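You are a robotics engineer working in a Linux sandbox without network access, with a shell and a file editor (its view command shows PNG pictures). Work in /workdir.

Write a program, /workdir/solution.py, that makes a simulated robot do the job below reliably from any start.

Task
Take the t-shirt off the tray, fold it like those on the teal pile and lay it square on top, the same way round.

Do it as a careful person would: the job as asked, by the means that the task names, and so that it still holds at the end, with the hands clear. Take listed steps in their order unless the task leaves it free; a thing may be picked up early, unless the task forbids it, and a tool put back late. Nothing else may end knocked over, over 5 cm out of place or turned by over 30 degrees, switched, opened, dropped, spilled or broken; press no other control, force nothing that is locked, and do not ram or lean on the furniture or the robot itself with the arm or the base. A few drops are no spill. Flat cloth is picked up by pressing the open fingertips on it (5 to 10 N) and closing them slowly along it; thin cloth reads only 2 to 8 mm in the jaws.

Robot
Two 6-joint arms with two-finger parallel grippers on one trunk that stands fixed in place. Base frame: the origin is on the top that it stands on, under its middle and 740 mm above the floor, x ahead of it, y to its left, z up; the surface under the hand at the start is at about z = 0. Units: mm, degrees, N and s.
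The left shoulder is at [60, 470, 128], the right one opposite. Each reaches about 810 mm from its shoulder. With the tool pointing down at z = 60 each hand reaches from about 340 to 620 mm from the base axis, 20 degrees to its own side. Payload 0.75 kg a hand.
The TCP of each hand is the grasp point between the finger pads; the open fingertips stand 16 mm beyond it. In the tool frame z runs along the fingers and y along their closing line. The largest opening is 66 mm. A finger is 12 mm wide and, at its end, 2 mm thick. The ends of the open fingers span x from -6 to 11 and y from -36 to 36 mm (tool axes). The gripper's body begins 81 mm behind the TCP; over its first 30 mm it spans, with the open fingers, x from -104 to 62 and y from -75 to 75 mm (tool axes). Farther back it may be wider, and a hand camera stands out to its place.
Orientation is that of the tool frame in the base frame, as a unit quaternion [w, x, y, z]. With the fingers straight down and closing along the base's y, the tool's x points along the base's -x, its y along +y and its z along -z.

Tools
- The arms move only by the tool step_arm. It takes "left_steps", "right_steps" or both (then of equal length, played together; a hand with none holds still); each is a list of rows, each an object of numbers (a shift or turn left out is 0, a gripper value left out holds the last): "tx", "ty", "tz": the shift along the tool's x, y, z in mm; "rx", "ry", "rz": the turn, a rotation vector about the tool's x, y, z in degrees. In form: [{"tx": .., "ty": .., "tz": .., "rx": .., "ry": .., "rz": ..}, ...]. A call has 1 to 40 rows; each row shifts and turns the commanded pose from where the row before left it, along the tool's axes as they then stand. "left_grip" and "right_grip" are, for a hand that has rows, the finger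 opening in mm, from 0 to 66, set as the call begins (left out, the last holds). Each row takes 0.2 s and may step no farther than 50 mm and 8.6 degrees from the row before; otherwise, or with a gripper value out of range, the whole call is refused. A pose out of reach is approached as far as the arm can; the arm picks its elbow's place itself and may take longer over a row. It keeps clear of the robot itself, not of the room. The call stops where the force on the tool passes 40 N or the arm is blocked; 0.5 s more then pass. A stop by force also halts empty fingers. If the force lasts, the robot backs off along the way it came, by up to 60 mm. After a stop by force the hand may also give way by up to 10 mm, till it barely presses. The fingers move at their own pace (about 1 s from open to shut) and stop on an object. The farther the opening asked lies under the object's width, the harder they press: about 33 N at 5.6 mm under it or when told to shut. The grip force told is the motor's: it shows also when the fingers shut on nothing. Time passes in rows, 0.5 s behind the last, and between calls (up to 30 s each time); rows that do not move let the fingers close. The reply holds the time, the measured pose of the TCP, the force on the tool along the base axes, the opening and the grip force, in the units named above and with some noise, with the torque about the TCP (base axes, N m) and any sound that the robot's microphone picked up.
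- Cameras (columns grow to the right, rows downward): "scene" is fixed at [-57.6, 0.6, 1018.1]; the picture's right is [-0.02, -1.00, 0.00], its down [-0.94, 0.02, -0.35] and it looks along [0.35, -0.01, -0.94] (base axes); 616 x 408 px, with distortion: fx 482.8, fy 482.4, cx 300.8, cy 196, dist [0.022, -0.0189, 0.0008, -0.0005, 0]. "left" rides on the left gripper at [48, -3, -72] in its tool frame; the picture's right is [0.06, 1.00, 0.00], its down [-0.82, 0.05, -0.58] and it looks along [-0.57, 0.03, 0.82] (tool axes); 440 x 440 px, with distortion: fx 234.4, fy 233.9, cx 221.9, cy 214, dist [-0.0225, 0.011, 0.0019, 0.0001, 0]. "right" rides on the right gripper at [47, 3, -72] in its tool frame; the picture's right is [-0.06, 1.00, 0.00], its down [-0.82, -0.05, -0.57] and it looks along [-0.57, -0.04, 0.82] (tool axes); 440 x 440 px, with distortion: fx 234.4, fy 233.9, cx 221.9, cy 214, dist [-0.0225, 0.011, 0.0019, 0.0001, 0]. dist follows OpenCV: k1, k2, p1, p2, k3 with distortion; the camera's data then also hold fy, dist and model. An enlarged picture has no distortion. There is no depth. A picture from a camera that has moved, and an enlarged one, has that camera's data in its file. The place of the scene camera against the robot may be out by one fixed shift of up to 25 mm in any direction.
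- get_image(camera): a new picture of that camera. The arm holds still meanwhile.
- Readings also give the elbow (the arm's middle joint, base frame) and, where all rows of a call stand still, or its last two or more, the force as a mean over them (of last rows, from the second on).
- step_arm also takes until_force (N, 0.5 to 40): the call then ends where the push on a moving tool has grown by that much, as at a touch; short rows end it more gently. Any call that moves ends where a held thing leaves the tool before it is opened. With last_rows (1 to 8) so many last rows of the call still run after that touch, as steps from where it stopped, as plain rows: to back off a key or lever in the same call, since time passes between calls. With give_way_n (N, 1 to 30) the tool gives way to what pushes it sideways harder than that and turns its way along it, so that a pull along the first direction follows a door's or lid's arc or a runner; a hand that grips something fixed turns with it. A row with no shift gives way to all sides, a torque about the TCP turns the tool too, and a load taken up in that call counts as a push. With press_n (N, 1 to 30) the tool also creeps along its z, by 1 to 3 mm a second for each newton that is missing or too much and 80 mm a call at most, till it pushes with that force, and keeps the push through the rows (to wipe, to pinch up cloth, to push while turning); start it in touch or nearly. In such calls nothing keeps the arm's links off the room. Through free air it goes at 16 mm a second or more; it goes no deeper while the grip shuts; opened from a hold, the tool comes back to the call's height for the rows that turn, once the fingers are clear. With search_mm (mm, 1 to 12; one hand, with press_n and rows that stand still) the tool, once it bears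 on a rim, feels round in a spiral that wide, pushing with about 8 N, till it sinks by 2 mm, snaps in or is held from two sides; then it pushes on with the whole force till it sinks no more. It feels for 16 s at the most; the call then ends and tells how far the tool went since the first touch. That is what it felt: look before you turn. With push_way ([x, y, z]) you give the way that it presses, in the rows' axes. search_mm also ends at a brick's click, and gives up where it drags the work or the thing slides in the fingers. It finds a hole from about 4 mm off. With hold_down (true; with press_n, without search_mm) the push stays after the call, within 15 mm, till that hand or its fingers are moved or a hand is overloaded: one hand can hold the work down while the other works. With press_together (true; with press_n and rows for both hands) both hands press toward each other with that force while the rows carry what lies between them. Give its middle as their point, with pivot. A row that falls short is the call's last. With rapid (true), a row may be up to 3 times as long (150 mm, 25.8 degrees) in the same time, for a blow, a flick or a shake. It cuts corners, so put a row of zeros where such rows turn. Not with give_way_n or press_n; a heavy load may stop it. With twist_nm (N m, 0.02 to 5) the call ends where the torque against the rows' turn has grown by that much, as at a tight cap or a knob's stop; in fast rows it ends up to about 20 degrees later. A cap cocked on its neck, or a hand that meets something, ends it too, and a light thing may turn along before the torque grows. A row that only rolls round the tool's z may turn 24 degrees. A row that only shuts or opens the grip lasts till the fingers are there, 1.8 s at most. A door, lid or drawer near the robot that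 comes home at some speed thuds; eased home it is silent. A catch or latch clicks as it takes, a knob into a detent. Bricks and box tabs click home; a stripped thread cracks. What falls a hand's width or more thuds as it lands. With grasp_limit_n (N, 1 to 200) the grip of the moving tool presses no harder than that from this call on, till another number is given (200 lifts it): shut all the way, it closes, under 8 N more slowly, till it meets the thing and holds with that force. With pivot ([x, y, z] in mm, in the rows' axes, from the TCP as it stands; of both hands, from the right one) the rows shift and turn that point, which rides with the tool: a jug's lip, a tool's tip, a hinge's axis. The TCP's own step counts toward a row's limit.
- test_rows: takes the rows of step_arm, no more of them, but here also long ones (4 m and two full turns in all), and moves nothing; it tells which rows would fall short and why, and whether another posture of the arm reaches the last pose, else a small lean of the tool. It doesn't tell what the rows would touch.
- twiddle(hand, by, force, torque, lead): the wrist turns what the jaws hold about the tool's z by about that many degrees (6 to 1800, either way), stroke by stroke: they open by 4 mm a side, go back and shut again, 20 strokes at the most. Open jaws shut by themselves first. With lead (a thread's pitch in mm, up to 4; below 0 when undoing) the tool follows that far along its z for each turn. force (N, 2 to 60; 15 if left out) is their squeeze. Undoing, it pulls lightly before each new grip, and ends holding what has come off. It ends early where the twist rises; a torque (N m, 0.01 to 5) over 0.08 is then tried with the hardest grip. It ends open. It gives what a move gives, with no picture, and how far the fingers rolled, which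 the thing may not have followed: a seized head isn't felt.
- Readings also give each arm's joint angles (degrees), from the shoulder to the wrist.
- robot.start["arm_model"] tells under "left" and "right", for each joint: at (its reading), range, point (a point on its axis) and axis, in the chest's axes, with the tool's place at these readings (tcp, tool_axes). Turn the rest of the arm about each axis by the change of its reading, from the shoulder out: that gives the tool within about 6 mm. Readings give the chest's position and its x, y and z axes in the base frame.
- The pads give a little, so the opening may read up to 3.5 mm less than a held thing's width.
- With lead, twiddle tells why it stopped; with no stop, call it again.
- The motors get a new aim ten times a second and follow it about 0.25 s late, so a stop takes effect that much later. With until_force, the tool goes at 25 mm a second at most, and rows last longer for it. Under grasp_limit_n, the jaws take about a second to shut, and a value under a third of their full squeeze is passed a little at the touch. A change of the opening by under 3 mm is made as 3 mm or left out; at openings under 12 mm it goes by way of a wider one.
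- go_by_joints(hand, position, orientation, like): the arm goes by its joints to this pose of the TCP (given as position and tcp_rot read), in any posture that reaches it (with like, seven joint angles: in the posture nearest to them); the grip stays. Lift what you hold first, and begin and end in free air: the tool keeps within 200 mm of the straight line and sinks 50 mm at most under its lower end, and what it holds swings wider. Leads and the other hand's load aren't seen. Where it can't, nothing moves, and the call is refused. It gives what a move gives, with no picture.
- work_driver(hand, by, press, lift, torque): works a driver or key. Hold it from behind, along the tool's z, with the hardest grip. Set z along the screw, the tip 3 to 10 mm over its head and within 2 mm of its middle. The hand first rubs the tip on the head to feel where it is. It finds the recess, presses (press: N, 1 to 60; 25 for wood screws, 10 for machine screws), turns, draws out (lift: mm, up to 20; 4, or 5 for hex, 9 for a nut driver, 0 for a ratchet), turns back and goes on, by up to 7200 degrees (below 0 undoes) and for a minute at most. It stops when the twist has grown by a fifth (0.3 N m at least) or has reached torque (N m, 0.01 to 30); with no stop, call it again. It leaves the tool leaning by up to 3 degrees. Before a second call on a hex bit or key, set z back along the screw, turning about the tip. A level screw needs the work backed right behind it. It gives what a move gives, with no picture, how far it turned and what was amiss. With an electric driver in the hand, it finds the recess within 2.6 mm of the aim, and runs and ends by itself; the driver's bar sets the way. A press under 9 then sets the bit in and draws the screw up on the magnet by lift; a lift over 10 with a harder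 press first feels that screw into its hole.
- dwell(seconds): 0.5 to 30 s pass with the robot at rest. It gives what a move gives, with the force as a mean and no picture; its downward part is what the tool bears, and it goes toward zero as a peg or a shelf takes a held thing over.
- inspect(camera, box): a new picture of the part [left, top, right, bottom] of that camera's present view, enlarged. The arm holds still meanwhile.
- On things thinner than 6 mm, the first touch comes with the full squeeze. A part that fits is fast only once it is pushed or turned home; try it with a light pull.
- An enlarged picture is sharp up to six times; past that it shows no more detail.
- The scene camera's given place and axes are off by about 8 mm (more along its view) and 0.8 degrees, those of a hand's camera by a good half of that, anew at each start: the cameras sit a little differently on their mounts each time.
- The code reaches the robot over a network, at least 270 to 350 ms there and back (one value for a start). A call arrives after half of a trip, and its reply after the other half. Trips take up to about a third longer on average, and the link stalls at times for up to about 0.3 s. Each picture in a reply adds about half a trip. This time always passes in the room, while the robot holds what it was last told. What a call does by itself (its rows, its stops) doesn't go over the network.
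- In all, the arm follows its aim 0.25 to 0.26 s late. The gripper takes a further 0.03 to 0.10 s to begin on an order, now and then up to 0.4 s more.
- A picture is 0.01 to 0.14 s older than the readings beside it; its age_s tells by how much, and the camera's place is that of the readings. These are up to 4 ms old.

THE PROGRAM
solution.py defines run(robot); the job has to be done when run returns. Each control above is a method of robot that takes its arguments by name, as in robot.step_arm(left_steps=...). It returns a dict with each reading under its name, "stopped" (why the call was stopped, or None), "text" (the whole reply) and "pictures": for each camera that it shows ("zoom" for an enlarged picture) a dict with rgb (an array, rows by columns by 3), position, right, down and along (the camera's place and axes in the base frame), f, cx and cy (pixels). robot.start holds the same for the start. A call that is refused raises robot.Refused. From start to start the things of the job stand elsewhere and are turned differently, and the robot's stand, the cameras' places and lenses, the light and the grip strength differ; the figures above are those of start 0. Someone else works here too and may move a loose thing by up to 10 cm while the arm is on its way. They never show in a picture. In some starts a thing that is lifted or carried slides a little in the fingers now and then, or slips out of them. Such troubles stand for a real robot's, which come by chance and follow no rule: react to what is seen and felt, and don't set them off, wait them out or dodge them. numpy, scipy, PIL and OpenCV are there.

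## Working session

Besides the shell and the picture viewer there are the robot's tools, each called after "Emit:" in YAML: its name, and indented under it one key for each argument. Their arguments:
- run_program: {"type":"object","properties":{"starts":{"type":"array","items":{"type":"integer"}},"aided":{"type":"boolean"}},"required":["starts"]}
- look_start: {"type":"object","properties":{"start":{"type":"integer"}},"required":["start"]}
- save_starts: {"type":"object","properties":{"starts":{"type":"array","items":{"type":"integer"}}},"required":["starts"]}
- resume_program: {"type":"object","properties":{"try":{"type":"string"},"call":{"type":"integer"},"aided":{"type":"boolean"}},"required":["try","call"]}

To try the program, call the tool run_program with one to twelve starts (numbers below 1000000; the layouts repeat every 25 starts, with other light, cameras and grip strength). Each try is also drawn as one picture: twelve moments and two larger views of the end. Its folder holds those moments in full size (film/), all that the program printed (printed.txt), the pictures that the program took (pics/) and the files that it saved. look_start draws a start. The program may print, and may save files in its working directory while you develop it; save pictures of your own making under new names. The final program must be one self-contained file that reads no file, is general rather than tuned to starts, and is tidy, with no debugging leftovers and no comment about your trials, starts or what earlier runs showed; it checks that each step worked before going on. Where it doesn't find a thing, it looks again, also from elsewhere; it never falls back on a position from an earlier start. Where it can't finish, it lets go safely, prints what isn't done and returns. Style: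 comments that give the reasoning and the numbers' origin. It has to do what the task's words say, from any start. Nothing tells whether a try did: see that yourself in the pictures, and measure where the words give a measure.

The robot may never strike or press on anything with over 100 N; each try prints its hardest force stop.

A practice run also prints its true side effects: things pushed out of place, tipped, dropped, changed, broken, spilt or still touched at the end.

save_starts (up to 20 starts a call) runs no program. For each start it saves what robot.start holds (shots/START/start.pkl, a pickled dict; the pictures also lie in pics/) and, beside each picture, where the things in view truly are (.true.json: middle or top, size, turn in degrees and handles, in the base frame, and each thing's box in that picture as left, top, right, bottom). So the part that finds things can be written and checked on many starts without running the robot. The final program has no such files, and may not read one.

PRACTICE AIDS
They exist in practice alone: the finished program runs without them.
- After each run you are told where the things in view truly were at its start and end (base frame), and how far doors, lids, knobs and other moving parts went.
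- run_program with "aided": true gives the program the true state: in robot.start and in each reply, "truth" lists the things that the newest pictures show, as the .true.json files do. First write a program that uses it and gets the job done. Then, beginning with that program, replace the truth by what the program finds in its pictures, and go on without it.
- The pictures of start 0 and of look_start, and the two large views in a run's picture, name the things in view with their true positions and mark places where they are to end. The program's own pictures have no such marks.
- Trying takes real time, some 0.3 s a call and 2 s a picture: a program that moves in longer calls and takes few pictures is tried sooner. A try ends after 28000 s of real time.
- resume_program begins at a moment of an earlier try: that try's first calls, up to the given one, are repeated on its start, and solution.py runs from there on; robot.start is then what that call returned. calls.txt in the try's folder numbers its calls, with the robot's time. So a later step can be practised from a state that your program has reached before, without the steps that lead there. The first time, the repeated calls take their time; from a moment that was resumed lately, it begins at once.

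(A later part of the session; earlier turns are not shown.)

```bash
cd /workdir/dev; cat build.sh; wc -l part1.py part2.py; cat part2.py | sed -n 1,420p
```

```text
#!/bin/bash
cd /workdir/dev; cat part1.py part2.py > final.py; grep -v '#D$' final.py > clean.py; python3 -m pyflakes clean.py 2>/dev/null; python3 -c "import ast;ast.parse(open('clean.py').read())"; awk 'length>132{print FILENAME": "FNR": "length}' clean.py; wc -l clean.py
  704 part1.py
  661 part2.py
 1365 total


class Grips(Rig):
    """Pinching cloth, letting go of it, and trying a step again."""

    attempt = 0        # failed tries of the step that was begun last
    unsettled = False  # a step broke off, so the hands may be anywhere and hold anything
    pile_out = False   # the pile stands beside the working place

    def press(self, hands, force, rows=6, **options):
        self.move({h: self.goal[h] for h in hands} | {"rows": rows}, press_n=force, **options)

    def touch(self, hands, force, **options):
        """Creeps on until the fingertips rest on something; the joints sag too much to trust a height."""
        for rows in (8, 5, 5, 5, 5, 5):
            before = {h: self.read(h)[0] for h in hands}
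            self.press(hands, force, rows, **options)
            if all(dist(self.read(h)[0], before[h]) < 5 or self.now[h + "_contact_force"][2] > 7 for h in hands):
                return

    def grasp(self, hands, force=5):
        """Presses the open fingertips on the cloth and shuts them along it. Friction adds some newtons to the force."""
        self.touch(hands, force)
        self.press(hands, force, grip={h: 0 for h in hands})
        self.adopt(hands)
        self.check(hands)

    def holds(self, hand):
        """Empty fingers shut to 0; one layer of cloth reads under a millimetre, a bunch of it far more."""
        return 0.2 < self.now[hand + "_finger_gap"] < 22

    def check(self, hands=HANDS):
        if not all(map(self.holds, hands)):
            raise Trouble("there is nothing in the fingers")

    def approach(self, poses, opening, floor=0.0, hover=75.0):
        """Brings the open fingertips 16 mm over their spots, half of that back along tilted fingers, which creep forward."""
        self.move(self.above(poses, hover), {h: (at(xy, hover), rot) for h, (xy, rot) in poses.items()},
                  {h: (at(xy, floor + 16) - 8 * rot[:, 2] * [1, 1, 0], rot) for h, (xy, rot) in poses.items()} | {"step": 20},
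                  grip={h: opening for h in poses})

    def pinch(self, spots, opening=44, floor=0.0, tilt=0.0, hover=75.0):
        """Takes the cloth at a (place, yaw) for each given hand."""
        poses = {h: (on_table(h, xy), pinch_pose(h, xy, yaw, tilt)) for h, (xy, yaw) in spots.items()}
        if any(rot is None for _, rot in poses.values()):
            raise Trouble("the cloth is out of reach")
        self.approach(poses, opening, floor, hover)
        self.grasp(list(spots))

    def raise_hands(self):
        self.move(self.above(HANDS, 105))
        self.check()

    def release(self, hands=HANDS, opening=40):
        self.move({"rows": 2}, grip={h: opening for h in hands})

    def set_down(self, hand):
        """Lifts what one hand holds clear of the table and trails it down, away from both the tray and the pile."""
        y, end = (-110, -110) if self.pile_out else (90, 160)
        rot = tool(-SIDE[hand] * 50)
        self.move(self.above([hand], 420), *[{hand: (point, rot)} for point in ([420, y, 380], [420, y, 300], [150, end, 60])])

    def clear_hands(self):
        """Lets go without dropping anything: what hangs in the air is first lowered to the table."""
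        holding = [h for h in HANDS if self.holds(h)]
        empty = [h for h in HANDS if h not in holding]
        if empty:
            self.release(empty)
            self.park(empty)
        if not holding:
            return
        z = max(self.tip(h)[2] for h in holding)
        if z > 100 and empty:
            self.set_down(*holding)
        elif z > 100:
            half = np.clip(dist(self.tip("left"), self.tip("right")) / 2 - 15, 75, 200)
            self.move(pair(400, MIDDLE, z, half), pair(200, MIDDLE, 70, half))
        self.release(holding)
        self.park(holding)

    def retry(self, tries, step, *arguments):
        """Runs a step, each try beginning with empty hands; raises the last try's fault."""
        for attempt in range(tries):
            try:
                if self.unsettled:
                    self.clear_hands()
                    self.unsettled = False
                self.attempt = attempt
                return step(*arguments)
            except FAULTS as fault:
                print(f"{self.now['clock']:.0f} s, {step.__name__.replace('_', ' ')}: {fault}")
                note("TROUBLE", step.__name__, fault)  #D
                self.unsettled = True
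                if attempt == tries - 1:
                    raise


# ---------------------------------------------------------------- the job

class Job(Grips):
    # Right of the sleeve of a shirt that is spread at MIDDLE, and ahead of the right arm's foot.
    TRAY_ASIDE = Frame([365, -490], 0)

    pile = pile_home = tray = tray_home = packet = None
    stacked = False  # the shirt lies on the pile
    strict = True    # a fold that is not neat is made again

    def cloth(self, view):
        """The shirt: the largest teal patch outside the pile. Seen aslant, the pile's top shows shifted along it."""
        return solid(view.teal & (self.pile.outside(view, PILE_SIZE + [80, 30]) > 0))

    def find_shirt(self):
        view = self.look(tiles=2)
        return view, self.cloth(view)

    # ------------------------------------------------------------ tray

    def find_tray(self):
        """The tray is the large grey patch: bluer than the wood, and unlike a shadow no darker. Returns the view."""
        area = (20, 515), (-540, 160)
        view = self.look(*area, z=20, spare=())
        if self.attempt > 1:
            view = View(view.cams + self.lookout("right", (-380, -200)[self.attempt % 2]), 20, *area)
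        r, g, b = np.moveaxis(view.soft, 2, 0)
        wood = np.median(view.soft[(r > 1.25 * b) & view.seen], 0)
        grey = (b / r > 1.22 * wood[2] / wood[0]) & (b > 0.9 * wood[2]) & view.seen & ~view.teal
        mask = largest(ndimage.binary_opening(ndimage.binary_fill_holes(grey), np.ones((9, 9))))
        found = view.rectangle(mask) if mask.sum() > 20000 else None
        show("tray", view, lines=[found.box] if found else []); note("tray", found and (found.origin, round(found.angle, 1), found.size))  #D
        # At the table's right end part of the tray is out of view, and its left rim tells its place.
        cut = found and found.box[:, 1].min() < -500 and 150 < found.size[1] < TRAY_SIZE[1]
        if cut and abs(found.size[0] - TRAY_SIZE[0]) < 25:
            self.tray = Frame(found.xy(0, (found.size[1] - TRAY_SIZE[1]) / 2), found.angle)
        elif found and np.abs(np.sort(found.size) - np.sort(TRAY_SIZE)).max() < 25:
            self.tray = Frame(found.origin, wrap(found.angle + 90 * np.argmax(found.size), 180))
        else:
            raise Trouble("the tray is not in full view")
        return view

    def carry_off(self, spot, floor):
        hand = "left" if spot[1] > 100 else "right"
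        self.pinch({hand: (spot, -SIDE[hand] * 50)}, opening=60, floor=floor, hover=130)
        self.set_down(hand)
        self.check([hand])
        self.release([hand], 50)
        self.park([hand])

    def lift_heap(self, floor):
        """Takes the shirt near its middle, but not over the tray's rim, which would come along in the pinch."""
        view = self.look()
        mask = self.cloth(view)
        clear = mask & (np.abs(self.tray.outside(view, TRAY_SIZE)) > 20)
        self.carry_off(view.inside(clear, view.points(mask).mean(0) - [15, 0], 25), floor)

    def unload_tray(self):
        self.lift_heap(25)
        view = self.find_tray()
        if np.sum(view.teal & (self.tray.outside(view, TRAY_SIZE) < 0)) > 8000:
            raise Trouble("the shirt is still on the tray")

    def slide_tray(self, goal):
        """Draws the tray by its right rim, which is 22 mm high; a corner in the way keeps it off the right arm's foot."""
        def rim(frame, z):
            return {"right": (at(frame.xy(0, 3 - TRAY_SIZE[1] / 2), z), tool(frame.angle))}

        start = self.tray
        corner = [Frame([self.TRAY_ASIDE.origin[0], self.tray_home.origin[1] - 40], 0)] if self.TRAY_ASIDE in (start, goal) else []
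        self.move(rim(start, 90), rim(start, 12) | {"step": 25}, grip={"right": 40})
        try:
            self.move({}, grip={"right": 0})
            self.check(["right"])
            self.move(*[rim(stop, 15) for stop in corner + [goal]], step=30)
            self.tray = goal
        finally:
            self.move({}, grip={"right": 30})
            self.park(["right"])

    def clear_tray(self):
        self.find_tray()
        self.tray_home = self.tray_home or self.tray
        self.slide_tray(self.TRAY_ASIDE)

    def return_tray(self):
        if self.tray is self.TRAY_ASIDE and self.attempt < 2:
            self.slide_tray(self.tray_home)
        self.find_tray()
        if dist(self.tray.origin, self.tray_home.origin) > 20 or abs(self.tray.angle - self.tray_home.angle) > 8:
            self.slide_tray(self.tray_home)
            raise Trouble("the tray is not back in its place")

    # ------------------------------------------------------------ spreading the shirt out
    # Hung by one corner, the shirt shows the opposite one lowest. Hung by those two, it shows a third. So the hands get
    # to both sleeves, which brings out the hem; and hung by the hem's corners it can be drawn flat over the table's edge.

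    def draw_out(self, spot):
        """The left hand hangs the shirt by a spot and trails it down in a line; returns a pinch at the line's free end."""
        y = 130 if self.in_view([320, 200, 0]) else 50

        def left_hand(*points):
            return [{"left": ([320, v, z], tool(-50))} for v, z in points]

        for _ in range(3):
            self.pinch({"left": spot})
            # 560 mm up, little of the shirt's 650 mm diagonal is left on the table; its end stays put on the way down.
            self.move(self.above(["left"], 150), *left_hand((y, 560)), {"rows": 2},
                      *left_hand((y - 30, 515), (y + 70, 405), (y + 270, 205)))
            self.check(["left"])
            view = self.look(spare=["right"])
            spot = view.far_end(self.cloth(view), way(-90))
            show("line", view, spot[0])  #D
            if spot[0][1] < y + 60 and pinch_pose("right", *spot) is not None:
                return spot
            # A short line means that the hand is far from a corner: lay it within reach and begin from its other end.
            self.move(*left_hand((y + 150, 400), (-100, 400), (-100, 230), (150, 50)))
            self.release(["left"], 50)
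            self.park(["left"])
            view, mask = self.find_shirt()
            spot = view.far_end(mask, way(-90))
            show("line", view, spot[0])  #D
        raise Trouble("no corner of the shirt comes free")

    def next_grip(self, view, mask, held):
        """With the shirt spread from two held corners: which hand moves to which spot, and what the hands then hold."""
        outline = Outline(view, mask)
        hem, corner = outline.fit(BOTTOM), outline.hem_corner()

        def free(point):
            return all(dist(point, xy) > 70 for xy in held.values())

        def tip_near(point, outward):
            return view.far_end(mask & view.near(point, 70), outward)

        note("grip?", round(hem.score, 2), corner is not None)  #D
        # Two thirds of a pattern part rarely fit by chance; but a hem corner looks much like a sleeve's end.
        if hem.score > 0.66 and all(free(hem.xy(LENGTH, s * HALF_WIDTH)) for s in (1, -1)):
            return None, None, "shaken"
        for sleeve in sorted((outline.fit(SLEEVE, side) for side in (1, -1)), key=lambda frame: -frame.score):
            note("grip? sleeve", round(sleeve.score, 2))  #D
            end = sleeve.xy(SLEEVE_TIP[0], sleeve.side * SLEEVE_TIP[1])
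            if sleeve.score > (0.8 if corner else 0.66) and free(end):
                spot = tip_near(end, way(sleeve.angle + sleeve.side * 105))
                # The hand on the collar's side holds the other sleeve only if it is nearly a sleeve span away.
                hand = "right" if sleeve.origin[1] < spot[0][1] else "left"
                hand, grip = (OTHER[hand], "sleeves") if dist(spot[0], held[hand]) > 375 else (hand, "diagonal")
                if pinch_pose(hand, *spot) is not None:
                    return hand, spot, grip
        if corner:
            spot, hand = tip_near(*corner), max(HANDS, key=lambda h: dist(held[h], corner[0]))
            if pinch_pose(hand, *spot) is not None:
                return hand, spot, "hem"
        # Else the likeliest sleeve is the sharper of the two far corners.
        points = view.points(mask)
        farthest = points[:, 0].max()
        loose = mask & (view.x > farthest - 130) & (np.abs(view.y) < 170)
        ends = {h: view.far_end(loose, way(SIDE[h] * 42)) for h in HANDS}

        def bluntness(hand):
            xy, inward = ends[hand]
            return xy[0] < farthest - 80, np.sum(mask & view.near(xy - 16 * way(inward), 50))

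        hand = min(HANDS, key=bluntness)
        return hand, ends[hand], "sleeves"

    def shake_out(self, spot):
        """Works from one spot to a hold on both sleeves or both hem corners, and lays the shirt down from there."""
        self.pinch({"right": self.draw_out(spot)})
        for _ in range(3):
            self.raise_hands()
            self.move(spread(420, 400), spread(430, 360), spread(170, 100, forward=20), pair(150, 0, 34, 240, 0, 35))
            self.check()
            held = {h: self.tip(h)[:2] for h in HANDS}
            view = self.look(spare=())
            if view.hidden_side() == "left":
                self.release(["left"], 50)
                view = self.look(spare=["left"])
            mask = self.cloth(view)
            hand, spot, grip = self.next_grip(view, mask, held)
            note("diag", hand, grip); show("diag", view, *([spot[0]] if spot else []))  #D
            if hand is None:
                break
            self.release([hand], 50)
            self.pinch({h: (view.inside(mask, held[h], 12), 90) for h in HANDS if not self.holds(h)} | {hand: spot})
            if grip == "hem":
                return self.hang_by_hem(HALF_WIDTH - 20)
            if grip == "sleeves":
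                return self.hang_by_sleeves(240)
        self.release()
        self.park()
        return "shaken"

    def hang_by_sleeves(self, half):
        """The hem touches down near the robot and the shirt is laid away from it, so the hem ends within easy reach."""
        self.raise_hands()
        self.move(*[spread(x, z, half=half) for x, z in ((250, 450), (125, 430), (125, 375), (210, 270), (440, 70), (505, 32))])
        self.release()
        self.park()
        return "sleeves"

    def hang_by_hem(self, half):
        """The shirt hangs free beyond the far edge and is drawn in over it, which strokes it flat and opens the sleeves."""
        self.raise_hands()
        self.move(*[pair(x, MIDDLE, z, half) for x, z in ((350, 300), (380, 540), (530, 505), (555, 420), (480, 240))],
                  pair(330, MIDDLE, 85, half, forward=10), pair(134, MIDDLE, 42, half), pair(100, MIDDLE, 28, half) | {"step": 20})
        self.check()
        self.release(opening=44)
        self.move(pair(88, MIDDLE, 70, half), step=20)
        self.park()
        return "hem"

    def spread_out(self, view, mask, shirt, face_up, done):
        """One step toward a flat shirt, chosen by what shows and by the steps done so far; returns the step's name."""
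        if done[-2:] == ["missed"] * 2:
            self.lift_heap(0)
            return "moved"
        stuck = done[-4:] == ["sleeves", "hem"] * 2 or done[-3:] == ["hem"] * 3 or (shirt and shirt.sleeve < HALF_WIDTH + 25)
        if shirt and not stuck:
            spots = {h: view.far_end(mask & (view.x > 380), way(SIDE[h] * 75)) for h in HANDS}
            self.pinch(spots)
            return self.hang_by_sleeves(min(240, dist(spots["left"][0], spots["right"][0]) / 2 - 8))
        hem = Outline(view, mask).fit(BOTTOM)
        note("hem fit", round(hem.score, 2), round(hem.angle))  #D
        if hem.score > 0.57:
            # Each hem corner has its hand, or the shirt would come to lie face up.
            s = 1 if face_up else -1
            corners = [view.inside(mask, hem.xy(LENGTH - 15, s * SIDE[h] * (HALF_WIDTH - 20)), 13) for h in HANDS]
            crossed = corners[0][1] < corners[1][1] - 100
            if not (stuck or crossed) and all(pinch_pose(h, p, 0, 15) is not None and p[0] < 525 for h, p in zip(HANDS, corners)):
                self.pinch({h: (p, hem.angle + 90) for h, p in zip(HANDS, corners)}, opening=36, tilt=15)
                return self.hang_by_hem(dist(*corners) / 2 + 4)
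            corner = view.inside(mask, hem.xy(LENGTH, s * HALF_WIDTH), 12)
            if pinch_pose("left", corner, 0) is not None and corner[0] < 520:
                return self.shake_out((corner, hem.angle + s * 45))
        angles = (135, 90) if done[-1:] == ["hem"] else (-15, 40, 90)
        ends = [view.far_end(mask & (view.x < 525), way(angle)) for angle in angles]
        return self.shake_out(next((end for end in ends if 260 < dist(end[0], SHOULDER["left"][:2]) < 700), ends[-1]))

    def flatten(self, done):
        """Spreads the shirt until it is ready to fold, asking a millimetre less after each try past the fourth."""
        for count in range(16):
            if self.now["clock"] > GIVE_UP_AFTER:
                break
            try:
                view, mask = self.retry(1, self.find_shirt)
                face_up = view.printed(mask).sum() > 500
                note("flatten", done, mask.sum(), "print", view.printed(mask).sum()); show("state", view)  #D
                # A flat shirt covers about 170 000 mm².
                laid = done[-1:] == ["hem"] and mask.sum() > 135000 and not face_up
                shirt = measure_laid(view.points(mask)) if laid else None
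                if shirt and ready_to_fold(shirt, max(count - 4, 0)):
                    return shirt
                done.append(self.retry(1, self.spread_out, view, mask, shirt, face_up, done))
            except FAULTS:
                done.append("missed")
        raise Trouble("the shirt would not lie flat")

    # ------------------------------------------------------------ folding
    # Places are (u, w) here: w is the distance from the shirt's middle toward the hand that works.

    def shirt_points(self, shirt):
        view = self.look(ys=(-400, 260))
        show("side", view)  #D
        return shirt.uv(view.points(self.cloth(view)))

    def turn_in(self, hand, shirt, held, end, stretch, wanted):
        """Carries a point of the edge over to the end, then draws it on until the fold is as near the middle as wanted."""
        s, start = SIDE[hand], tool(shirt.angle + 180)
        # The fingers close across the edge, so that it hinges between them instead of twisting.
        self.approach({hand: (on_table(hand, shirt.xy(held * [1, -s])), start)}, 36)
        self.grasp([hand])
        floor = min(self.tip(hand)[2], 12)

        def arc(share, beyond=0.0, up=0.0):
            # Three quarters as high as a half circle, so that the flap never lifts the body; and higher by the arm's sag.
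            u, w = held + (end - held) * (1 - np.cos(np.pi * share)) / 2
            xy = on_table(hand, shirt.xy(u, -s * (w - beyond)))
            sag = np.clip((dist(xy, SHOULDER[hand][:2]) - 450) / 12, 4, 20)
            z = floor + sag + up + 8 + 10 * share + 0.375 * (held[1] - end[1]) * np.sin(np.pi * share)
            return {hand: (at(xy, z), turn([s * np.radians(20 * share), 0, 0]) @ start)}

        self.move(*[arc(share) for share in np.linspace(0, 1, 7)[1:]], step=25)
        self.check([hand])
        beyond = 0
        for _ in range(3):
            view = self.look(ys=(-400, 260), spare=())
            u, w = (shirt.uv(view.points(ndimage.binary_opening(view.teal, iterations=2))) * [1, -s]).T
            excess = w[(u > stretch[0]) & (u < stretch[1])].max() - wanted
            show("hold", view); note("excess", round(excess), beyond)  #D
            if excess < 3:
                break
            # A fold moves half as far as the edge that is drawn.
            beyond = min(beyond + min(1.8 * excess, 35), end[1] + 60)
            self.move(arc(1, beyond), step=15)
        # The fingers slide off inward: lifted straight up, the one under the flap would open it again.
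        self.release([hand], 24)
        self.move(arc(1, beyond + 42, 5), step=15)
        self.park([hand])

    def fold_sleeve(self, hand, shirt):
        """Mirrors the sleeve's tip about a line 4 mm outside the pile's edge; the fold's roundness takes up the rest."""
        deeper = 8 * self.attempt
        uw = self.shirt_points(shirt) * [1, -SIDE[hand]]
        sleeve = uw[(uw[:, 0] > 60) & (uw[:, 0] < 170)]
        held = sleeve[sleeve[:, 1] > sleeve[:, 1].max() - 20 - deeper].mean(0)
        note("sleeve", hand, held)  #D
        if held[1] > PILE_WIDTH / 2 + 10:
            self.turn_in(hand, shirt, held, np.array([held[0] - 5, PILE_WIDTH + 9 - held[1]]), (20, 200), PILE_WIDTH / 2 - 2)

    def fold_corner(self, hand, shirt):
        """Brings the hem's corner nearly to the middle: it springs part way open when the shirt hangs, and must not show."""
        deeper = 6 * self.attempt
        uw = self.shirt_points(shirt) * [1, -SIDE[hand]]
        outer = uw[(uw[:, 0] > 380) & (uw[:, 1] > 60)]
        corner = outer[np.argmax(outer.sum(1))]
        u = extent(uw, 0, corner[1] - 25)[1] - 15 - deeper
        held = np.array([u, extent(uw, 1, u - 5, 6)[1] - 12 - deeper])
        end = np.array([max(u, extent(uw, 0, 30)[1] - 15) + 3, 14])
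        note("corner", hand, held, end)  #D
        if held[1] > PILE_WIDTH / 2 - 20:
            self.turn_in(hand, shirt, held, end, (420, 480), HALF_WIDTH / 2 - 2)
```

```bash
cd /workdir/dev; sed -n 420,900p part2.py
```

```text
    def halve(self, shirt):
        """Both hands carry the hem, with the turned-in corners, over to the shoulders."""
        deeper = 10 * self.attempt
        uv = self.shirt_points(shirt)
        widths = np.array([np.ptp(extent(uv, 1, u)) for u in (60, 150, 250, 350, 440)])
        note("strip", [extent(uv, 1, u).round().tolist() for u in (60, 150, 250, 350, 440)], widths)  #D
        if self.strict and not (widths[:3].max() > PILE_WIDTH - 25 and widths.max() < PILE_WIDTH + 11 and widths.min() > 140):
            raise Trouble("the sides are not folded straight")
        at_top, hem = extent(uv, 1, 60).mean(), extent(uv, 1, 435)
        at_hem, half = hem.mean(), max(np.ptp(hem) / 2 - 21, 55)
        across = {h: at_hem - SIDE[h] * half for h in HANDS}
        spots = {h: on_table(h, shirt.xy(extent(uv, 0, v)[1] - 16 - deeper, v)) for h, v in across.items()}
        self.pinch({h: (xy, shirt.angle + 90) for h, xy in spots.items()}, opening=36, tilt=33)
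        floor = {h: min(self.tip(h)[2], 12) for h in HANDS}
        # The round fold of four layers takes up 16 mm of the pile's length.
        line = PILE_LENGTH + 16

        def arc(share, beyond=0.0, up=0.0):
            # Taut on the way; spreading again at the touchdown wipes the drooping corners inward.
            wider = np.interp(share, [0, 0.25, 0.6, 0.875, 1], [0, 6, 6, -14, 9])
            leg = {}
            for h in HANDS:
                radius = shirt.uv(spots[h])[0] - line
                xy = shirt.xy(line + radius * np.cos(np.pi * share) - beyond,
                              at_hem + (at_top - at_hem) * share - SIDE[h] * (half + wider))
                z = floor[h] + 10 + up + 22 * share + 0.8 * radius * np.sin(np.pi * share)
                leg[h] = at(xy, z), tool(shirt.angle + SIDE[h] * 90, 33)
            return leg

        self.move(*[arc(share) for share in np.linspace(0, 1, 9)[1:]], step=30)
        self.release(opening=30)
        self.move(arc(1, 35), arc(1, 40, 60), step=15)
        self.park()

    def find_packet(self):
        left = self.packet.box[:, 1].max() + 8 if self.pile_out else MIDDLE + 200
        view = self.look((180, 620), (MIDDLE - 200, left), z=12)
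        mask = solid(view.teal)
        self.packet = view.rectangle(mask)
        show("packet", view, lines=[self.packet.box])  #D
        return view.points(mask)

    def fold(self, shirt):
        for hand in HANDS:
            self.retry(3, self.fold_sleeve, hand, shirt)
            self.retry(3, self.fold_corner, hand, shirt)
        self.retry(3, self.halve, shirt)
        # The sloping shoulders and the neck leave about a tenth of the rectangle empty.
        filled = len(self.find_packet()) / self.packet.size.prod()
        note("packet", self.packet.origin, round(self.packet.angle, 1), self.packet.size, "fill", round(filled, 2))  #D
        if np.abs(self.packet.size - PILE_SIZE).max() > (21 if self.strict else 50) or self.strict and filled < 0.84:
            raise Trouble("the folded shirt is not square")

    # ------------------------------------------------------------ pile

    def find_pile(self, top=PILE_TOP, beyond=330):
        """The pile stands outside the scene camera's view, so the left hand looks, from another place at each try."""
        found = footprint(self.lookout("left", (400, 480, 300)[self.attempt % 3]), top, beyond)
        if np.abs(found.size - PILE_SIZE).max() > 45:
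            raise Trouble("the pile does not stand free and in full view")
        self.pile = found

    def push_pile(self, goal):
        """Both open fingertips push low on the pile's side, so that it can neither turn nor shear."""
        s = np.sign(goal.origin[1] - self.pile.origin[1])
        # The pile goes where the fingertips face; on the way out it trails them by some degrees.
        steer = np.clip(s * (goal.origin[0] - self.pile.origin[0]) / 6, -8, 8)
        rot = tool(s * 90 - steer + (7 if s > 0 else 0), 12)
        start, behind = self.pile.xy(0, -s * (PILE_WIDTH / 2 + 45)), goal.xy(0, -s * (PILE_WIDTH / 2 + 2))
        self.approach({"left": (start, rot)}, 66, hover=170)
        self.touch(["left"], 2, push_way=(self.aim["left"][1].T @ -UP).tolist())
        self.adopt(["left"])
        # The fingertips skim the table: any higher, they would ride up onto the lowest shirt.
        z = self.tip("left")[2] + 2
        self.move({"left": (at(start, z), rot)}, {"left": (at(behind, z), rot)}, step=15)
        self.move({"left": (at(behind - [0, s * 30], 30), rot)}, {"left": (at(behind - [0, s * 45], 170), rot)})
        self.park(["left"])
        self.pile = goal

    def fetch_pile(self):
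        edge = self.packet.box[:, 1].max()
        self.find_pile(beyond=edge + 8)
        self.pile_home = self.pile_home or self.pile
        self.pile_out = True
        goal = Frame([self.pile_home.origin[0], edge + 25 + PILE_WIDTH / 2], 0)
        self.push_pile(goal)
        view = self.look((100, 540), (edge + 8, edge + 330), PILE_TOP)
        self.pile = footprint(view.cams, PILE_TOP, edge + 8)
        if dist(self.pile.origin, goal.origin) > 40 or np.abs(self.pile.size - PILE_SIZE).max() > 30:
            raise Trouble("the pile has not come along")
        # The logo lies in the half away from the collar.
        note("pile print", find_print(view, self.pile))  #D
        if find_print(view, self.pile)[0][0] + NECK_TO_LOGO < 0:
            raise Trouble("the pile's collars point away from the robot")

    def clear_pile(self):
        """Takes the shirt off the pile and out of the way of the hand that is to push."""
        for _ in range(4):
            view = self.look()
            loose = ndimage.binary_opening(view.teal & (self.pile.outside(view, PILE_SIZE + [60, 40]) > 0), iterations=3)
            in_the_way = self.pile.uv(view.points(loose))[:, 1] > -PILE_WIDTH / 2 - 70
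            note("clear", loose.sum(), in_the_way.sum()); show("clear", view, mask=loose)  #D
            if loose.sum() > 15000 and in_the_way.sum() < 500:
                return
            if loose.sum() > 8000:
                self.carry_off(view.inside(largest(loose), self.pile.xy(0, -PILE_WIDTH / 2 - 80), 20), 0)
            else:
                self.carry_off(self.pile.origin, PILE_TOP + 15)
        raise Trouble("the shirt does not come off the pile")

    def return_pile(self):
        top = PILE_TOP + 25 * self.stacked
        if self.attempt:
            self.find_pile(top, 60)
        if dist(self.pile.origin, self.pile_home.origin) > 36:
            self.push_pile(self.pile_home)
            self.find_pile(top, 300)
        if dist(self.pile.origin, self.pile_home.origin) > 36:
            raise Trouble("the pile is not back in its place")
        self.pile_out = False

    def restore_pile(self):
        if self.pile_out:
            if not self.stacked:
                self.retry(2, self.clear_pile)
            self.retry(4, self.return_pile)

    # ------------------------------------------------------------ stacking

    def take_packet(self, shirt, half):
        """Both hands take the fold, where one pinch holds all layers."""
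        uv = shirt.uv(self.find_packet())
        middle = extent(uv, 1, extent(uv, 0, 0)[1] - 40).mean()
        across = {h: middle - SIDE[h] * (half - 2) for h in HANDS}
        self.approach({h: (shirt.xy(extent(uv, 0, v)[1] - 12, v), tool(shirt.angle + SIDE[h] * 90, 30))
                       for h, v in across.items()}, 44, hover=90)
        self.grasp(HANDS, 3)

    def view_pile(self, spare=HANDS):
        x, y = self.pile.origin
        view = self.look((x - 200, x + 200), (y - 200, y + 200), PILE_TOP * 1.5, spare=spare)
        show("placed" if spare else "held", view, lines=[self.pile.xy(np.array([[1, 1], [1, -1], [-1, -1], [-1, 1]]) * PILE_SIZE / 2)])  #D
        return view

    def place(self, shirt):
        """Hangs the shirt by its fold, touches its collar down at the pile's near edge and lays it away from the robot.

        That turns the print up. While the hands still hold, the print tells if it must be hung and laid once more.
        """
        half = 74
        self.retry(2, self.take_packet, shirt, half)
        x, y = (self.tip("left") + self.tip("right"))[:2] / 2
        self.move(pair(x + 15, y, 90, half, 30), pair(x + 70, y, 210, half, 30), pair(x + 70, y, 340, half, 30), step=30)
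        self.check()
        # The fingers hold 24 mm inside the fold. The lane ends under them; it aims right of the collar's place,
        # since the right arm sags more and so swings the hanging shirt to the left.
        length = PILE_LENGTH - 24
        lane = Frame(self.pile.xy(length - PILE_LENGTH / 2, 3), self.pile.angle + 2)
        sag = {h: 0.0 for h in HANDS}

        def over(along, height):
            return {h: (at(lane.xy(along - length, SIDE[h] * half), PILE_TOP + height + sag[h]),
                        tool(lane.angle - SIDE[h] * 90, 30 if h == "left" else 38)) for h in HANDS}

        # The hands start 25 mm short of the edge and go forward about as far as they sink, so that nothing drags.
        hanging = -25, length + 45
        way_down = (-25, length - 4), (20, length - 49), (75, length - 94), (140, 68), (length - 25, 36), (length, 25)
        self.move(over(-25, length + 90), over(*hanging), {"rows": 2}, step=25)
        self.check()
        sag = {h: np.clip(self.tip(h)[2] - self.where(h)[0][2], 0, 30) for h in HANDS}
        for last in (False, False, True):
            self.move(*[over(*point) for point in way_down], step=15)
            self.check()
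            miss = find_print(self.view_pile(spare=()), self.pile)[0] - [PILE_NECK - 2, 3]
            note("held", miss, round(lane.angle - self.pile.angle, 1))  #D
            if last or abs(miss[0]) < 16 and abs(miss[1]) < 9:
                break
            self.move(*[over(*point) for point in way_down[-2::-1]], over(*hanging), step=20)
            # A miss along the pile is shared between both ends; one across it is taken out at the collar alone.
            lane = Frame(lane.xy(np.clip(-miss[0] / 2, -6, 6), 0), lane.angle + np.clip(np.degrees(miss[1] / length), -7, 7))
            self.move(over(*hanging), {"rows": 2})
        # Friction holds a sinking hand above its command, most of all the far-reaching right one. Unless that is
        # taken out, the fingers settle on the pile as they slide off, and drag it.
        sag = {"left": sag["left"] + 6, "right": sag["right"] + 22}
        self.move(over(length, 25) | {"rows": 2}, grip={h: 34 for h in HANDS})
        self.stacked = True
        self.move(over(length + 40, 28), over(length + 40, 85), step=15)
        self.park()

    def judge(self):
        """The task's measures: nothing out by over 15 mm, edges within 25 mm, and the collar in the middle on top."""
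        view = self.view_pile()
        neck, slant, spacing = find_print(view, self.pile)
        uv = self.pile.uv(footprint(view.cams, PILE_TOP + 25, 0).outline)
        # Per side, how far the outline passes the pile's. The thick fold at the far end shows 3 mm too far out.
        out = np.r_[uv.max(0) - [3, 0], -uv.min(0)] - np.tile(PILE_SIZE / 2, 2)
        note("judge", "neck", neck, "slant", round(slant, 1), "spacing", round(spacing, 1), out)  #D
        # A crease across the front would bring the lettering nearer to the logo.
        smooth = spacing > LOGO_TO_LETTERS - 6
        if out.max() > 15 or abs(neck[0] - PILE_NECK + 3) > 20 or abs(neck[1]) > 20 or abs(slant) > 9 or not smooth:
            raise Trouble(f"the shirt is not square on the pile (out by {out.max():.0f} mm, turned by {slant:.0f} degrees)")

    def fold_and_stack(self, rounds):
        again = self.attempt > 0
        self.strict = self.attempt < rounds - 1 and self.now["clock"] < LENIENT_AFTER
        if self.stacked and self.now["clock"] > LENIENT_AFTER + 500:
            raise Trouble("no time is left to fold the shirt again")
        self.stacked = False
        self.restore_pile()
        shirt = self.flatten(["hem"] if again else [])
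        self.fold(shirt)
        self.retry(3, self.fetch_pile)
        self.place(shirt)
        self.judge()

    def do_shirt(self):
        self.retry(2, self.calibrate)
        self.retry(3, self.find_pile)
        self.retry(4, self.find_tray)
        self.retry(5, self.unload_tray)
        self.retry(3, self.clear_tray)
        self.retry(6, self.fold_and_stack, 6)

    def restore_tray(self):
        if self.tray_home:
            self.retry(4, self.return_tray)

    def withdraw(self):
        self.retry(2, self.move, {h: ([200, SIDE[h] * 330, 330], tool(0)) for h in HANDS})


def run(robot):
    job = Job(robot)
    for step, failure in ((job.do_shirt, "the shirt does not lie neatly folded on the pile"),
                          (job.restore_pile, "the pile is not back in its place"),
                          (job.restore_tray, "the tray is not back in its place"),
                          (job.withdraw, "the hands are not drawn back")):
        try:
            step()
        except FAULTS as fault:
            print(f"Not done: {failure}. ({fault})")
```

```bash
cd /workdir/dev; sed -n 1,360p part1.py
```

```text
"""Takes the T-shirt off the tray, folds it like those on the pile and lays it square on top of them.

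1. Line up the scene camera and both arms, which read some degrees off, by looking at the fingertips.
2. Lift the shirt off the tray and slide the tray aside: a flat shirt needs all the table that both hands reach.
3. Shake the shirt out until it lies face down, with its collar away from the robot.
4. Turn both sides in and bring the hem up to the shoulders.
5. Slide the pile to where both hands reach it and lay the shirt on it, print up and collar toward the robot.
6. Slide the pile and the tray back to where they stood.

Each step is checked by the finger gap or in a picture; a fold that is not neat is shaken out and made again.
Units are mm, degrees and N in the base frame, in which the table top is z = 0 and its far edge x = 525.
"""
import cv2
import numpy as np
from scipy import ndimage
from scipy.optimize import least_squares, minimize
from scipy.spatial import cKDTree
from scipy.spatial.transform import Rotation

HANDS = ("left", "right")
SIDE = {"left": 1.0, "right": -1.0}
OTHER = {"left": "right", "right": "left"}
UP = np.array([0.0, 0.0, 1.0])

# The robot's data sheet and arm model. TIP is the middle of the fingertips in the tool frame.
SHOULDER = {"left": np.array([60.0, 470.0, 128.0]), "right": np.array([60.0, -470.0, 128.0])}
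UPPER_ARM, FOREARM, WRIST_TO_TCP = 306.0, 300.0, 200.0
TIP = np.array([2.5, 0.0, 16.0])

# The shirt's measures when flat: u runs from the shoulders to the hem, v from the middle to one side.
LENGTH, HALF_WIDTH = 503.0, 175.0
SLEEVE_TIP = (112, 268)
HALF_OUTLINE = [(13, 0, "collar"), (11, 30, "collar"), (0, 58, "collar"), (14, 77, "shoulder"), (53, 175, "sleeve"),
                (*SLEEVE_TIP, "sleeve"), (215, 207, "sleeve"), (206, 180, "armpit"), (270, 179, "waist"),
                (LENGTH - 130, 176, "hip"), (LENGTH, 174, "hem"), (LENGTH, 0, None)]
SLEEVE, BOTTOM = ("shoulder", "sleeve", "armpit"), ("hip", "hem")
NECK_TO_LOGO, LOGO_TO_LETTERS = 133.0, 57.0

# The measures of the folded shirts on the pile, whose neck lies 13 mm inside the near edge, and of the tray's rim.
PILE_SIZE, PILE_TOP = np.array([244.0, 215.0]), 41.0
PILE_LENGTH, PILE_WIDTH = PILE_SIZE
PILE_NECK = 13 - PILE_LENGTH / 2
TRAY_SIZE = np.array([334.0, 264.0])

# The shirt is worked on this far to the right, which leaves room for the pile on its left.
MIDDLE = -55.0

# Robot time after which a lesser fold is accepted, and after which no more is tried: the job has to end in time.
LENIENT_AFTER, GIVE_UP_AFTER = 2200.0, 3200.0


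class Trouble(Exception):
    """A step did not work."""


# Measuring a picture that doesn't show what it should ends in a ValueError (an empty selection).
FAULTS = (Trouble, ValueError)
def note(*what): pass  #D
def show(name, view, *marks, **more): pass  #D


# ---------------------------------------------------------------- geometry

def unit(v):
    v = np.asarray(v, float)
    return v / max(np.linalg.norm(v), 1e-9)


def dist(a, b):
    return float(np.linalg.norm(np.asarray(a, float) - b))


def heading(v):
    return float(np.degrees(np.arctan2(v[1], v[0])))


def way(angle):
    return np.array([np.cos(np.radians(angle)), np.sin(np.radians(angle))])


def wrap(angle, period=360.0):
    return (angle + period / 2) % period - period / 2


def at(xy, z):
    return np.array([xy[0], xy[1], z], float)


def turn(vector):
    return Rotation.from_rotvec(vector).as_matrix()


def degrees_between(rot, other):
    return np.degrees(Rotation.from_matrix(rot.T @ other).magnitude())


class Frame:
    """Axes u and v on the table."""

    def __init__(self, origin, angle):
        self.origin, self.angle = np.asarray(origin, float), angle
        self.axes = np.array([way(angle), way(angle + 90)])

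    def xy(self, *uv):
        return self.origin + np.asarray(uv if len(uv) == 2 else uv[0], float) @ self.axes

    def uv(self, xy):
        return (np.asarray(xy, float) - self.origin) @ self.axes.T

    def outside(self, view, size):
        """For each pixel, how far it lies outside a rectangle round the origin; negative within."""
        return np.max(np.abs(self.uv(np.stack([view.x, view.y], -1))) - size / 2, -1)


def extent(uv, axis, where, band=8):
    """Least and greatest value along one axis, within a band across the other."""
    values = uv[np.abs(uv[:, 1 - axis] - where) < band, axis]
    if not len(values):
        raise Trouble("the shirt is not where it should lie")
    return np.array([values.min(), values.max()])


# ---------------------------------------------------------------- arms

def tool(yaw, tilt=0.0, forward=0.0):
    """Fingers down and closing across yaw; their tips then swing by tilt toward yaw and by forward toward +x."""
    rot = turn(UP * np.radians(yaw)) @ turn([0, -np.radians(tilt), 0]) @ np.diag([-1.0, 1.0, -1.0])
    return turn([0, -np.radians(forward), 0]) @ rot


def pair(x, y, z, half, tilt=25.0, forward=0.0, yaw=90.0):
    """Both hands side by side and leaning apart, so that their bodies and cameras clear each other."""
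    return {h: ([x, y + SIDE[h] * half, z], tool(-SIDE[h] * yaw, tilt, forward)) for h in HANDS}


def spread(x, z, forward=0.0, half=240.0):
    """Both hands upright and as far apart as sleeve tips that are held just short of taut."""
    return pair(x, 0, z, half, 0, forward, 65)


def posture(hand, tcp, rot):
    """Distance from shoulder to wrist, bend of the wrist and the six joint axes, with the elbow up."""
    wrist = tcp - WRIST_TO_TCP * rot[:, 2]
    span = wrist - SHOULDER[hand]
    stretch = np.linalg.norm(span)
    out = unit(span * [1, 1, 0])
    d = min(stretch, UPPER_ARM + FOREARM - 0.1)
    rise = np.arctan2(span[2], span @ out) + np.arccos((UPPER_ARM**2 + d * d - FOREARM**2) / (2 * UPPER_ARM * d))
    elbow = SHOULDER[hand] + UPPER_ARM * (np.cos(rise) * out + np.sin(rise) * UP)
    fore, across = unit(wrist - elbow), np.cross(UP, out)
    axes = [(SHOULDER[hand], UP), (SHOULDER[hand], across), (elbow, across),
            (wrist, fore), (wrist, unit(np.cross(fore, rot[:, 2]))), (wrist, rot[:, 2])]
    return stretch, np.degrees(np.arccos(np.clip(fore @ rot[:, 2], -1, 1))), axes


def offset_pose(hand, tcp, rot, offsets):
    """The tool's pose after small turns (radians) of the six joints."""
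    axes = posture(hand, tcp, rot)[2]
    shift = sum(o * np.cross(axis, tcp - point) for o, (point, axis) in zip(offsets, axes))
    return tcp + shift, turn(sum(o * axis for o, (_, axis) in zip(offsets, axes))) @ rot


def reaches(hand, tip, rot, most_bend=118.0):
    """True while the elbow stays bent (588 of 606 mm) and the wrist short of its end (126 degrees)."""
    stretch, bend, _ = posture(hand, tip - rot @ TIP, rot)
    return stretch < 588 and bend < most_bend


def leaned(hand, tip, rot, most_bend):
    """The orientation, with the fingers pointed outward by as little as the reach demands."""
    axis = -np.cross(UP, unit((tip - SHOULDER[hand]) * [1, 1, 0]))
    for coarse in np.arange(0.0, 100.0, 2.0):
        if reaches(hand, tip, turn(axis * np.radians(coarse)) @ rot, most_bend):
            rots = [turn(axis * np.radians(lean)) @ rot for lean in np.arange(max(coarse - 1.75, 0), coarse + 0.1, 0.25)]
            return next(r for r in rots if reaches(hand, tip, r, most_bend))
    raise Trouble(f"the {hand} hand can't reach {np.round(tip)}")


def pinch_pose(hand, xy, yaw, least_tilt=0.0):
    """Level fingertips that close across yaw, or as near to that as the reach allows; None if out of reach."""
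    out = heading(np.asarray(xy, float) - SHOULDER[hand][:2])
    off = wrap(yaw - out, 180)
    for share in np.linspace(1, 0, 11):
        for tilt in np.arange(least_tilt, 43, 3.0):
            rot = tool(out + off * share, tilt)
            if reaches(hand, at(xy, 70), rot):
                return rot
    return None


def on_table(hand, xy):
    """The spot, kept inside the table's far edge and so far from the camera pole at the origin that the hand clears it."""
    own_side = SIDE[hand] * xy[1]
    return np.array([np.clip(xy[0], 98 if own_side < 10 else 88 if own_side < 130 else 50, 512), xy[1]])


# ---------------------------------------------------------------- pictures

def project(cam, points):
    p = np.asarray(points, float) - cam["position"]
    depth = np.maximum(p @ cam["along"], 1.0)
    x, y = p @ cam["right"] / depth, p @ cam["down"] / depth
    if "dist" in cam:
        k1, k2, p1, p2, k3 = cam["dist"]
        r2 = np.minimum(x * x + y * y, 4.0)
        g = 1 + k1 * r2 + k2 * r2**2 + k3 * r2**3
        x, y = x * g + 2 * p1 * x * y + p2 * (r2 + 2 * x * x), y * g + p1 * (r2 + 2 * y * y) + 2 * p2 * x * y
    return np.stack([cam["f"] * x + cam["cx"], cam.get("fy", cam["f"]) * y + cam["cy"]], -1)


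def shifted(cam, error):
    """The camera moved by error[:3] and turned by error[3:6] (radians)."""
    rot = turn(error[3:6])
    return dict(cam, position=cam["position"] + error[:3], **{k: rot @ cam[k] for k in ("right", "down", "along")})


def largest(mask):
    labels, count = ndimage.label(mask)
    return labels == 1 + np.argmax(np.bincount(labels.ravel())[1:]) if count else mask


def solid(mask):
    """The largest patch of cloth, without specks and without the holes that its print leaves."""
    mask = ndimage.binary_closing(ndimage.binary_opening(mask, np.ones((3, 3))), np.ones((5, 5)))
    mask = ndimage.binary_fill_holes(largest(mask))
    if mask.sum() < 3000:
        raise Trouble("no teal cloth is in sight")
    return mask


def fingertip_pixel(cam, tcp, rot):
    """The end of the shut fingers: the farthest point of the one dark, colourless patch."""
    image = cv2.GaussianBlur(cam["rgb"], (0, 0), 1.0).astype(float)
    high, low = image.max(2), image.min(2)
    dark = (high < 0.5 * np.percentile(high, 75)) & (high - low < 0.38 * high + 3)
    dark = largest(ndimage.binary_opening(dark, np.ones((3, 3))))
    if dark.sum() < 500:
        return None
    pixels = np.argwhere(dark)[:, ::-1].astype(float)
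    along = pixels @ unit(project(cam, tcp + 16 * rot[:, 2]) - project(cam, tcp - 20 * rot[:, 2]))
    # The last 12 mm of the fingers show about 9 mm wide; a blunter end is the gripper's body in front of them.
    scale = dist(tcp, cam["position"]) / cam["f"]
    width = np.sum(along > along.max() - 12 / scale) * scale**2 / 12
    return pixels[along > along.max() - 2].mean(0) if 4 < width < 16 else None


class View:
    """Pictures redrawn from straight above on a level plane, one pixel to the millimetre.

    Later pictures only fill in what earlier ones miss. Colours are told by ratios, which brightness leaves alone.
    """

    def __init__(self, cams, z, xs, ys):
        self.cams, self.x0, self.y0 = cams, xs[1], ys[1]
        self.x, self.y = np.meshgrid(np.arange(xs[1], xs[0], -1.0), np.arange(ys[1], ys[0], -1.0), indexing="ij")
        grid = np.stack([self.x, self.y, np.full_like(self.x, z)], -1)
        self.rgb = np.zeros(grid.shape, np.float32)
        self.seen = np.zeros(self.x.shape, bool)
        for cam in cams:
            col, row = np.moveaxis(project(cam, grid), 2, 0).astype(np.float32)
            rows, cols = cam["rgb"].shape[:2]
            new = (col > 1) & (col < cols - 2) & (row > 1) & (row < rows - 2) & ~self.seen
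            self.rgb[new] = cv2.remap(cam["rgb"], col, row, cv2.INTER_LINEAR)[new] * cam.get("gain", 1)
            self.seen |= new
        self.soft = cv2.GaussianBlur(self.rgb, (0, 0), 1.2) + 0.01
        r, g, b = np.moveaxis(self.soft, 2, 0)
        self.teal = (g > 1.25 * r) & (b > 1.15 * r) & self.seen

    def hidden_side(self):
        """The side on which cloth runs out of the pictures, if it does."""
        cut = self.y[self.teal & ndimage.binary_dilation(~self.seen, iterations=3)]
        if np.sum(cut > -120) > 30 or self.teal.sum() < 5000:
            return "left"
        return "right" if len(cut) > 30 else None

    def grain(self):
        """The picture's fine pattern, with its contrast evened out."""
        def blur(image, sigma):
            weight = cv2.GaussianBlur(self.seen * 1.0, (0, 0), sigma) + 1e-6
            return cv2.GaussianBlur(image * self.seen, (0, 0), sigma) / weight

        light = np.log(self.rgb[..., 0].astype(float) + 5)
        detail = blur(light, 2.5) - blur(light, 12)
        return self.seen * detail / np.sqrt(blur(detail**2, 25) + 1e-5)

    def xy(self, pixels):
        pixels = np.asarray(pixels, float)
        return np.stack([self.x0 - pixels[..., 1], self.y0 - pixels[..., 0]], -1)

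    def px(self, xy):
        xy = np.asarray(xy, float)
        return np.stack([self.y0 - xy[..., 1], self.x0 - xy[..., 0]], -1)

    def points(self, mask):
        return np.stack([self.x[mask], self.y[mask]], -1)

    def near(self, xy, radius):
        return np.hypot(self.x - xy[0], self.y - xy[1]) < radius

    def outline(self, mask):
        found = cv2.findContours(mask.astype(np.uint8), cv2.RETR_EXTERNAL, cv2.CHAIN_APPROX_NONE)[0]
        return self.xy(max(found, key=len)[:, 0])

    def rectangle(self, mask):
        """Frame of the smallest rectangle round a patch, u pointing away from the robot, with size, box and outline."""
        box = self.xy(cv2.boxPoints(cv2.minAreaRect(cv2.findNonZero(mask.astype(np.uint8)))))
        a, b = sorted((box[1] - box[0], box[2] - box[1]), key=lambda edge: abs(edge[1]))
        frame = Frame(box.mean(0), wrap(heading(a), 180))
        frame.size, frame.box, frame.outline = np.linalg.norm([a, b], axis=1), box, self.outline(mask)
        return frame

    def printed(self, mask):
        """White and yellow ink within the cloth: both hold far more red than teal does."""
        red, green = self.soft[..., 0], self.soft[..., 1]
        return ndimage.binary_erosion(mask, iterations=8) & (red > 0.8 * green) & (red > 1.8 * np.median(red[mask]))

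    def inside(self, mask, point, margin):
        """The spot nearest to a point that lies a margin inside the patch."""
        depth = ndimage.distance_transform_edt(mask)
        points = self.points(depth >= min(margin, depth.max()))
        return points[np.argmin(np.linalg.norm(points - point, axis=1))]

    def far_end(self, mask, direction):
        """A pinch 16 mm inside the patch's farthest corner in a direction, and the heading from there into the patch."""
        points = self.points(mask)
        along = points @ direction
        end = points[along > along.max() - 4]
        end = end[np.argmin(np.linalg.norm(end - end.mean(0), axis=1))]
        inward = unit(points[np.linalg.norm(points - end, axis=1) < 45].mean(0) - end)
        return end + 16 * inward, heading(inward)


def aligned(cam, scene):
    """A hand camera's picture, turned until the wood grain in it falls on that in the scene picture.

    A hand is up to 6 degrees off its reading, which would shift what it sees on the table by centimetres.
    """
    area = (-100, 660), (cam["position"][1] - 520, cam["position"][1] + 520)
    own, known = View([cam], 0, *area), View([scene], 0, *area)
    shared = ndimage.binary_erosion(own.seen & known.seen, iterations=8) & (known.x > 40) & (known.x < 535)
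    if shared.sum() < 8000:
        return cam
    every = slice(None, None, shared.sum() // 3000)
    points = known.points(shared)[every]
    rays = np.c_[points, np.zeros(len(points))] - cam["position"]
    target, grain = known.grain()[shared][every], own.grain()

    def mismatch(degrees):
        back = rays @ turn(np.radians(degrees))
        pixels = own.px(cam["position"][:2] - back[:, :2] * cam["position"][2] / back[:, 2:])
        likeness = np.mean(target * ndimage.map_coordinates(grain, pixels.T[::-1], order=1))
        return 0.002 * np.sum(np.square(degrees)) - likeness

    steps = np.arange(-6, 6.1, 0.6)
    guess = np.array(min(((a, b, c) for a in steps for b in steps for c in steps[2:-2:2]), key=mismatch))
    fit = minimize(mismatch, guess, method="Nelder-Mead",
                   options={"initial_simplex": guess + 0.4 * np.eye(4, 3), "xatol": 0.02})
    gain = np.median(known.rgb[shared]) / np.median(own.rgb[shared])
    return dict(shifted(cam, np.r_[0, 0, 0, np.radians(fit.x)]) if fit.fun < -0.2 else cam, gain=gain)
```

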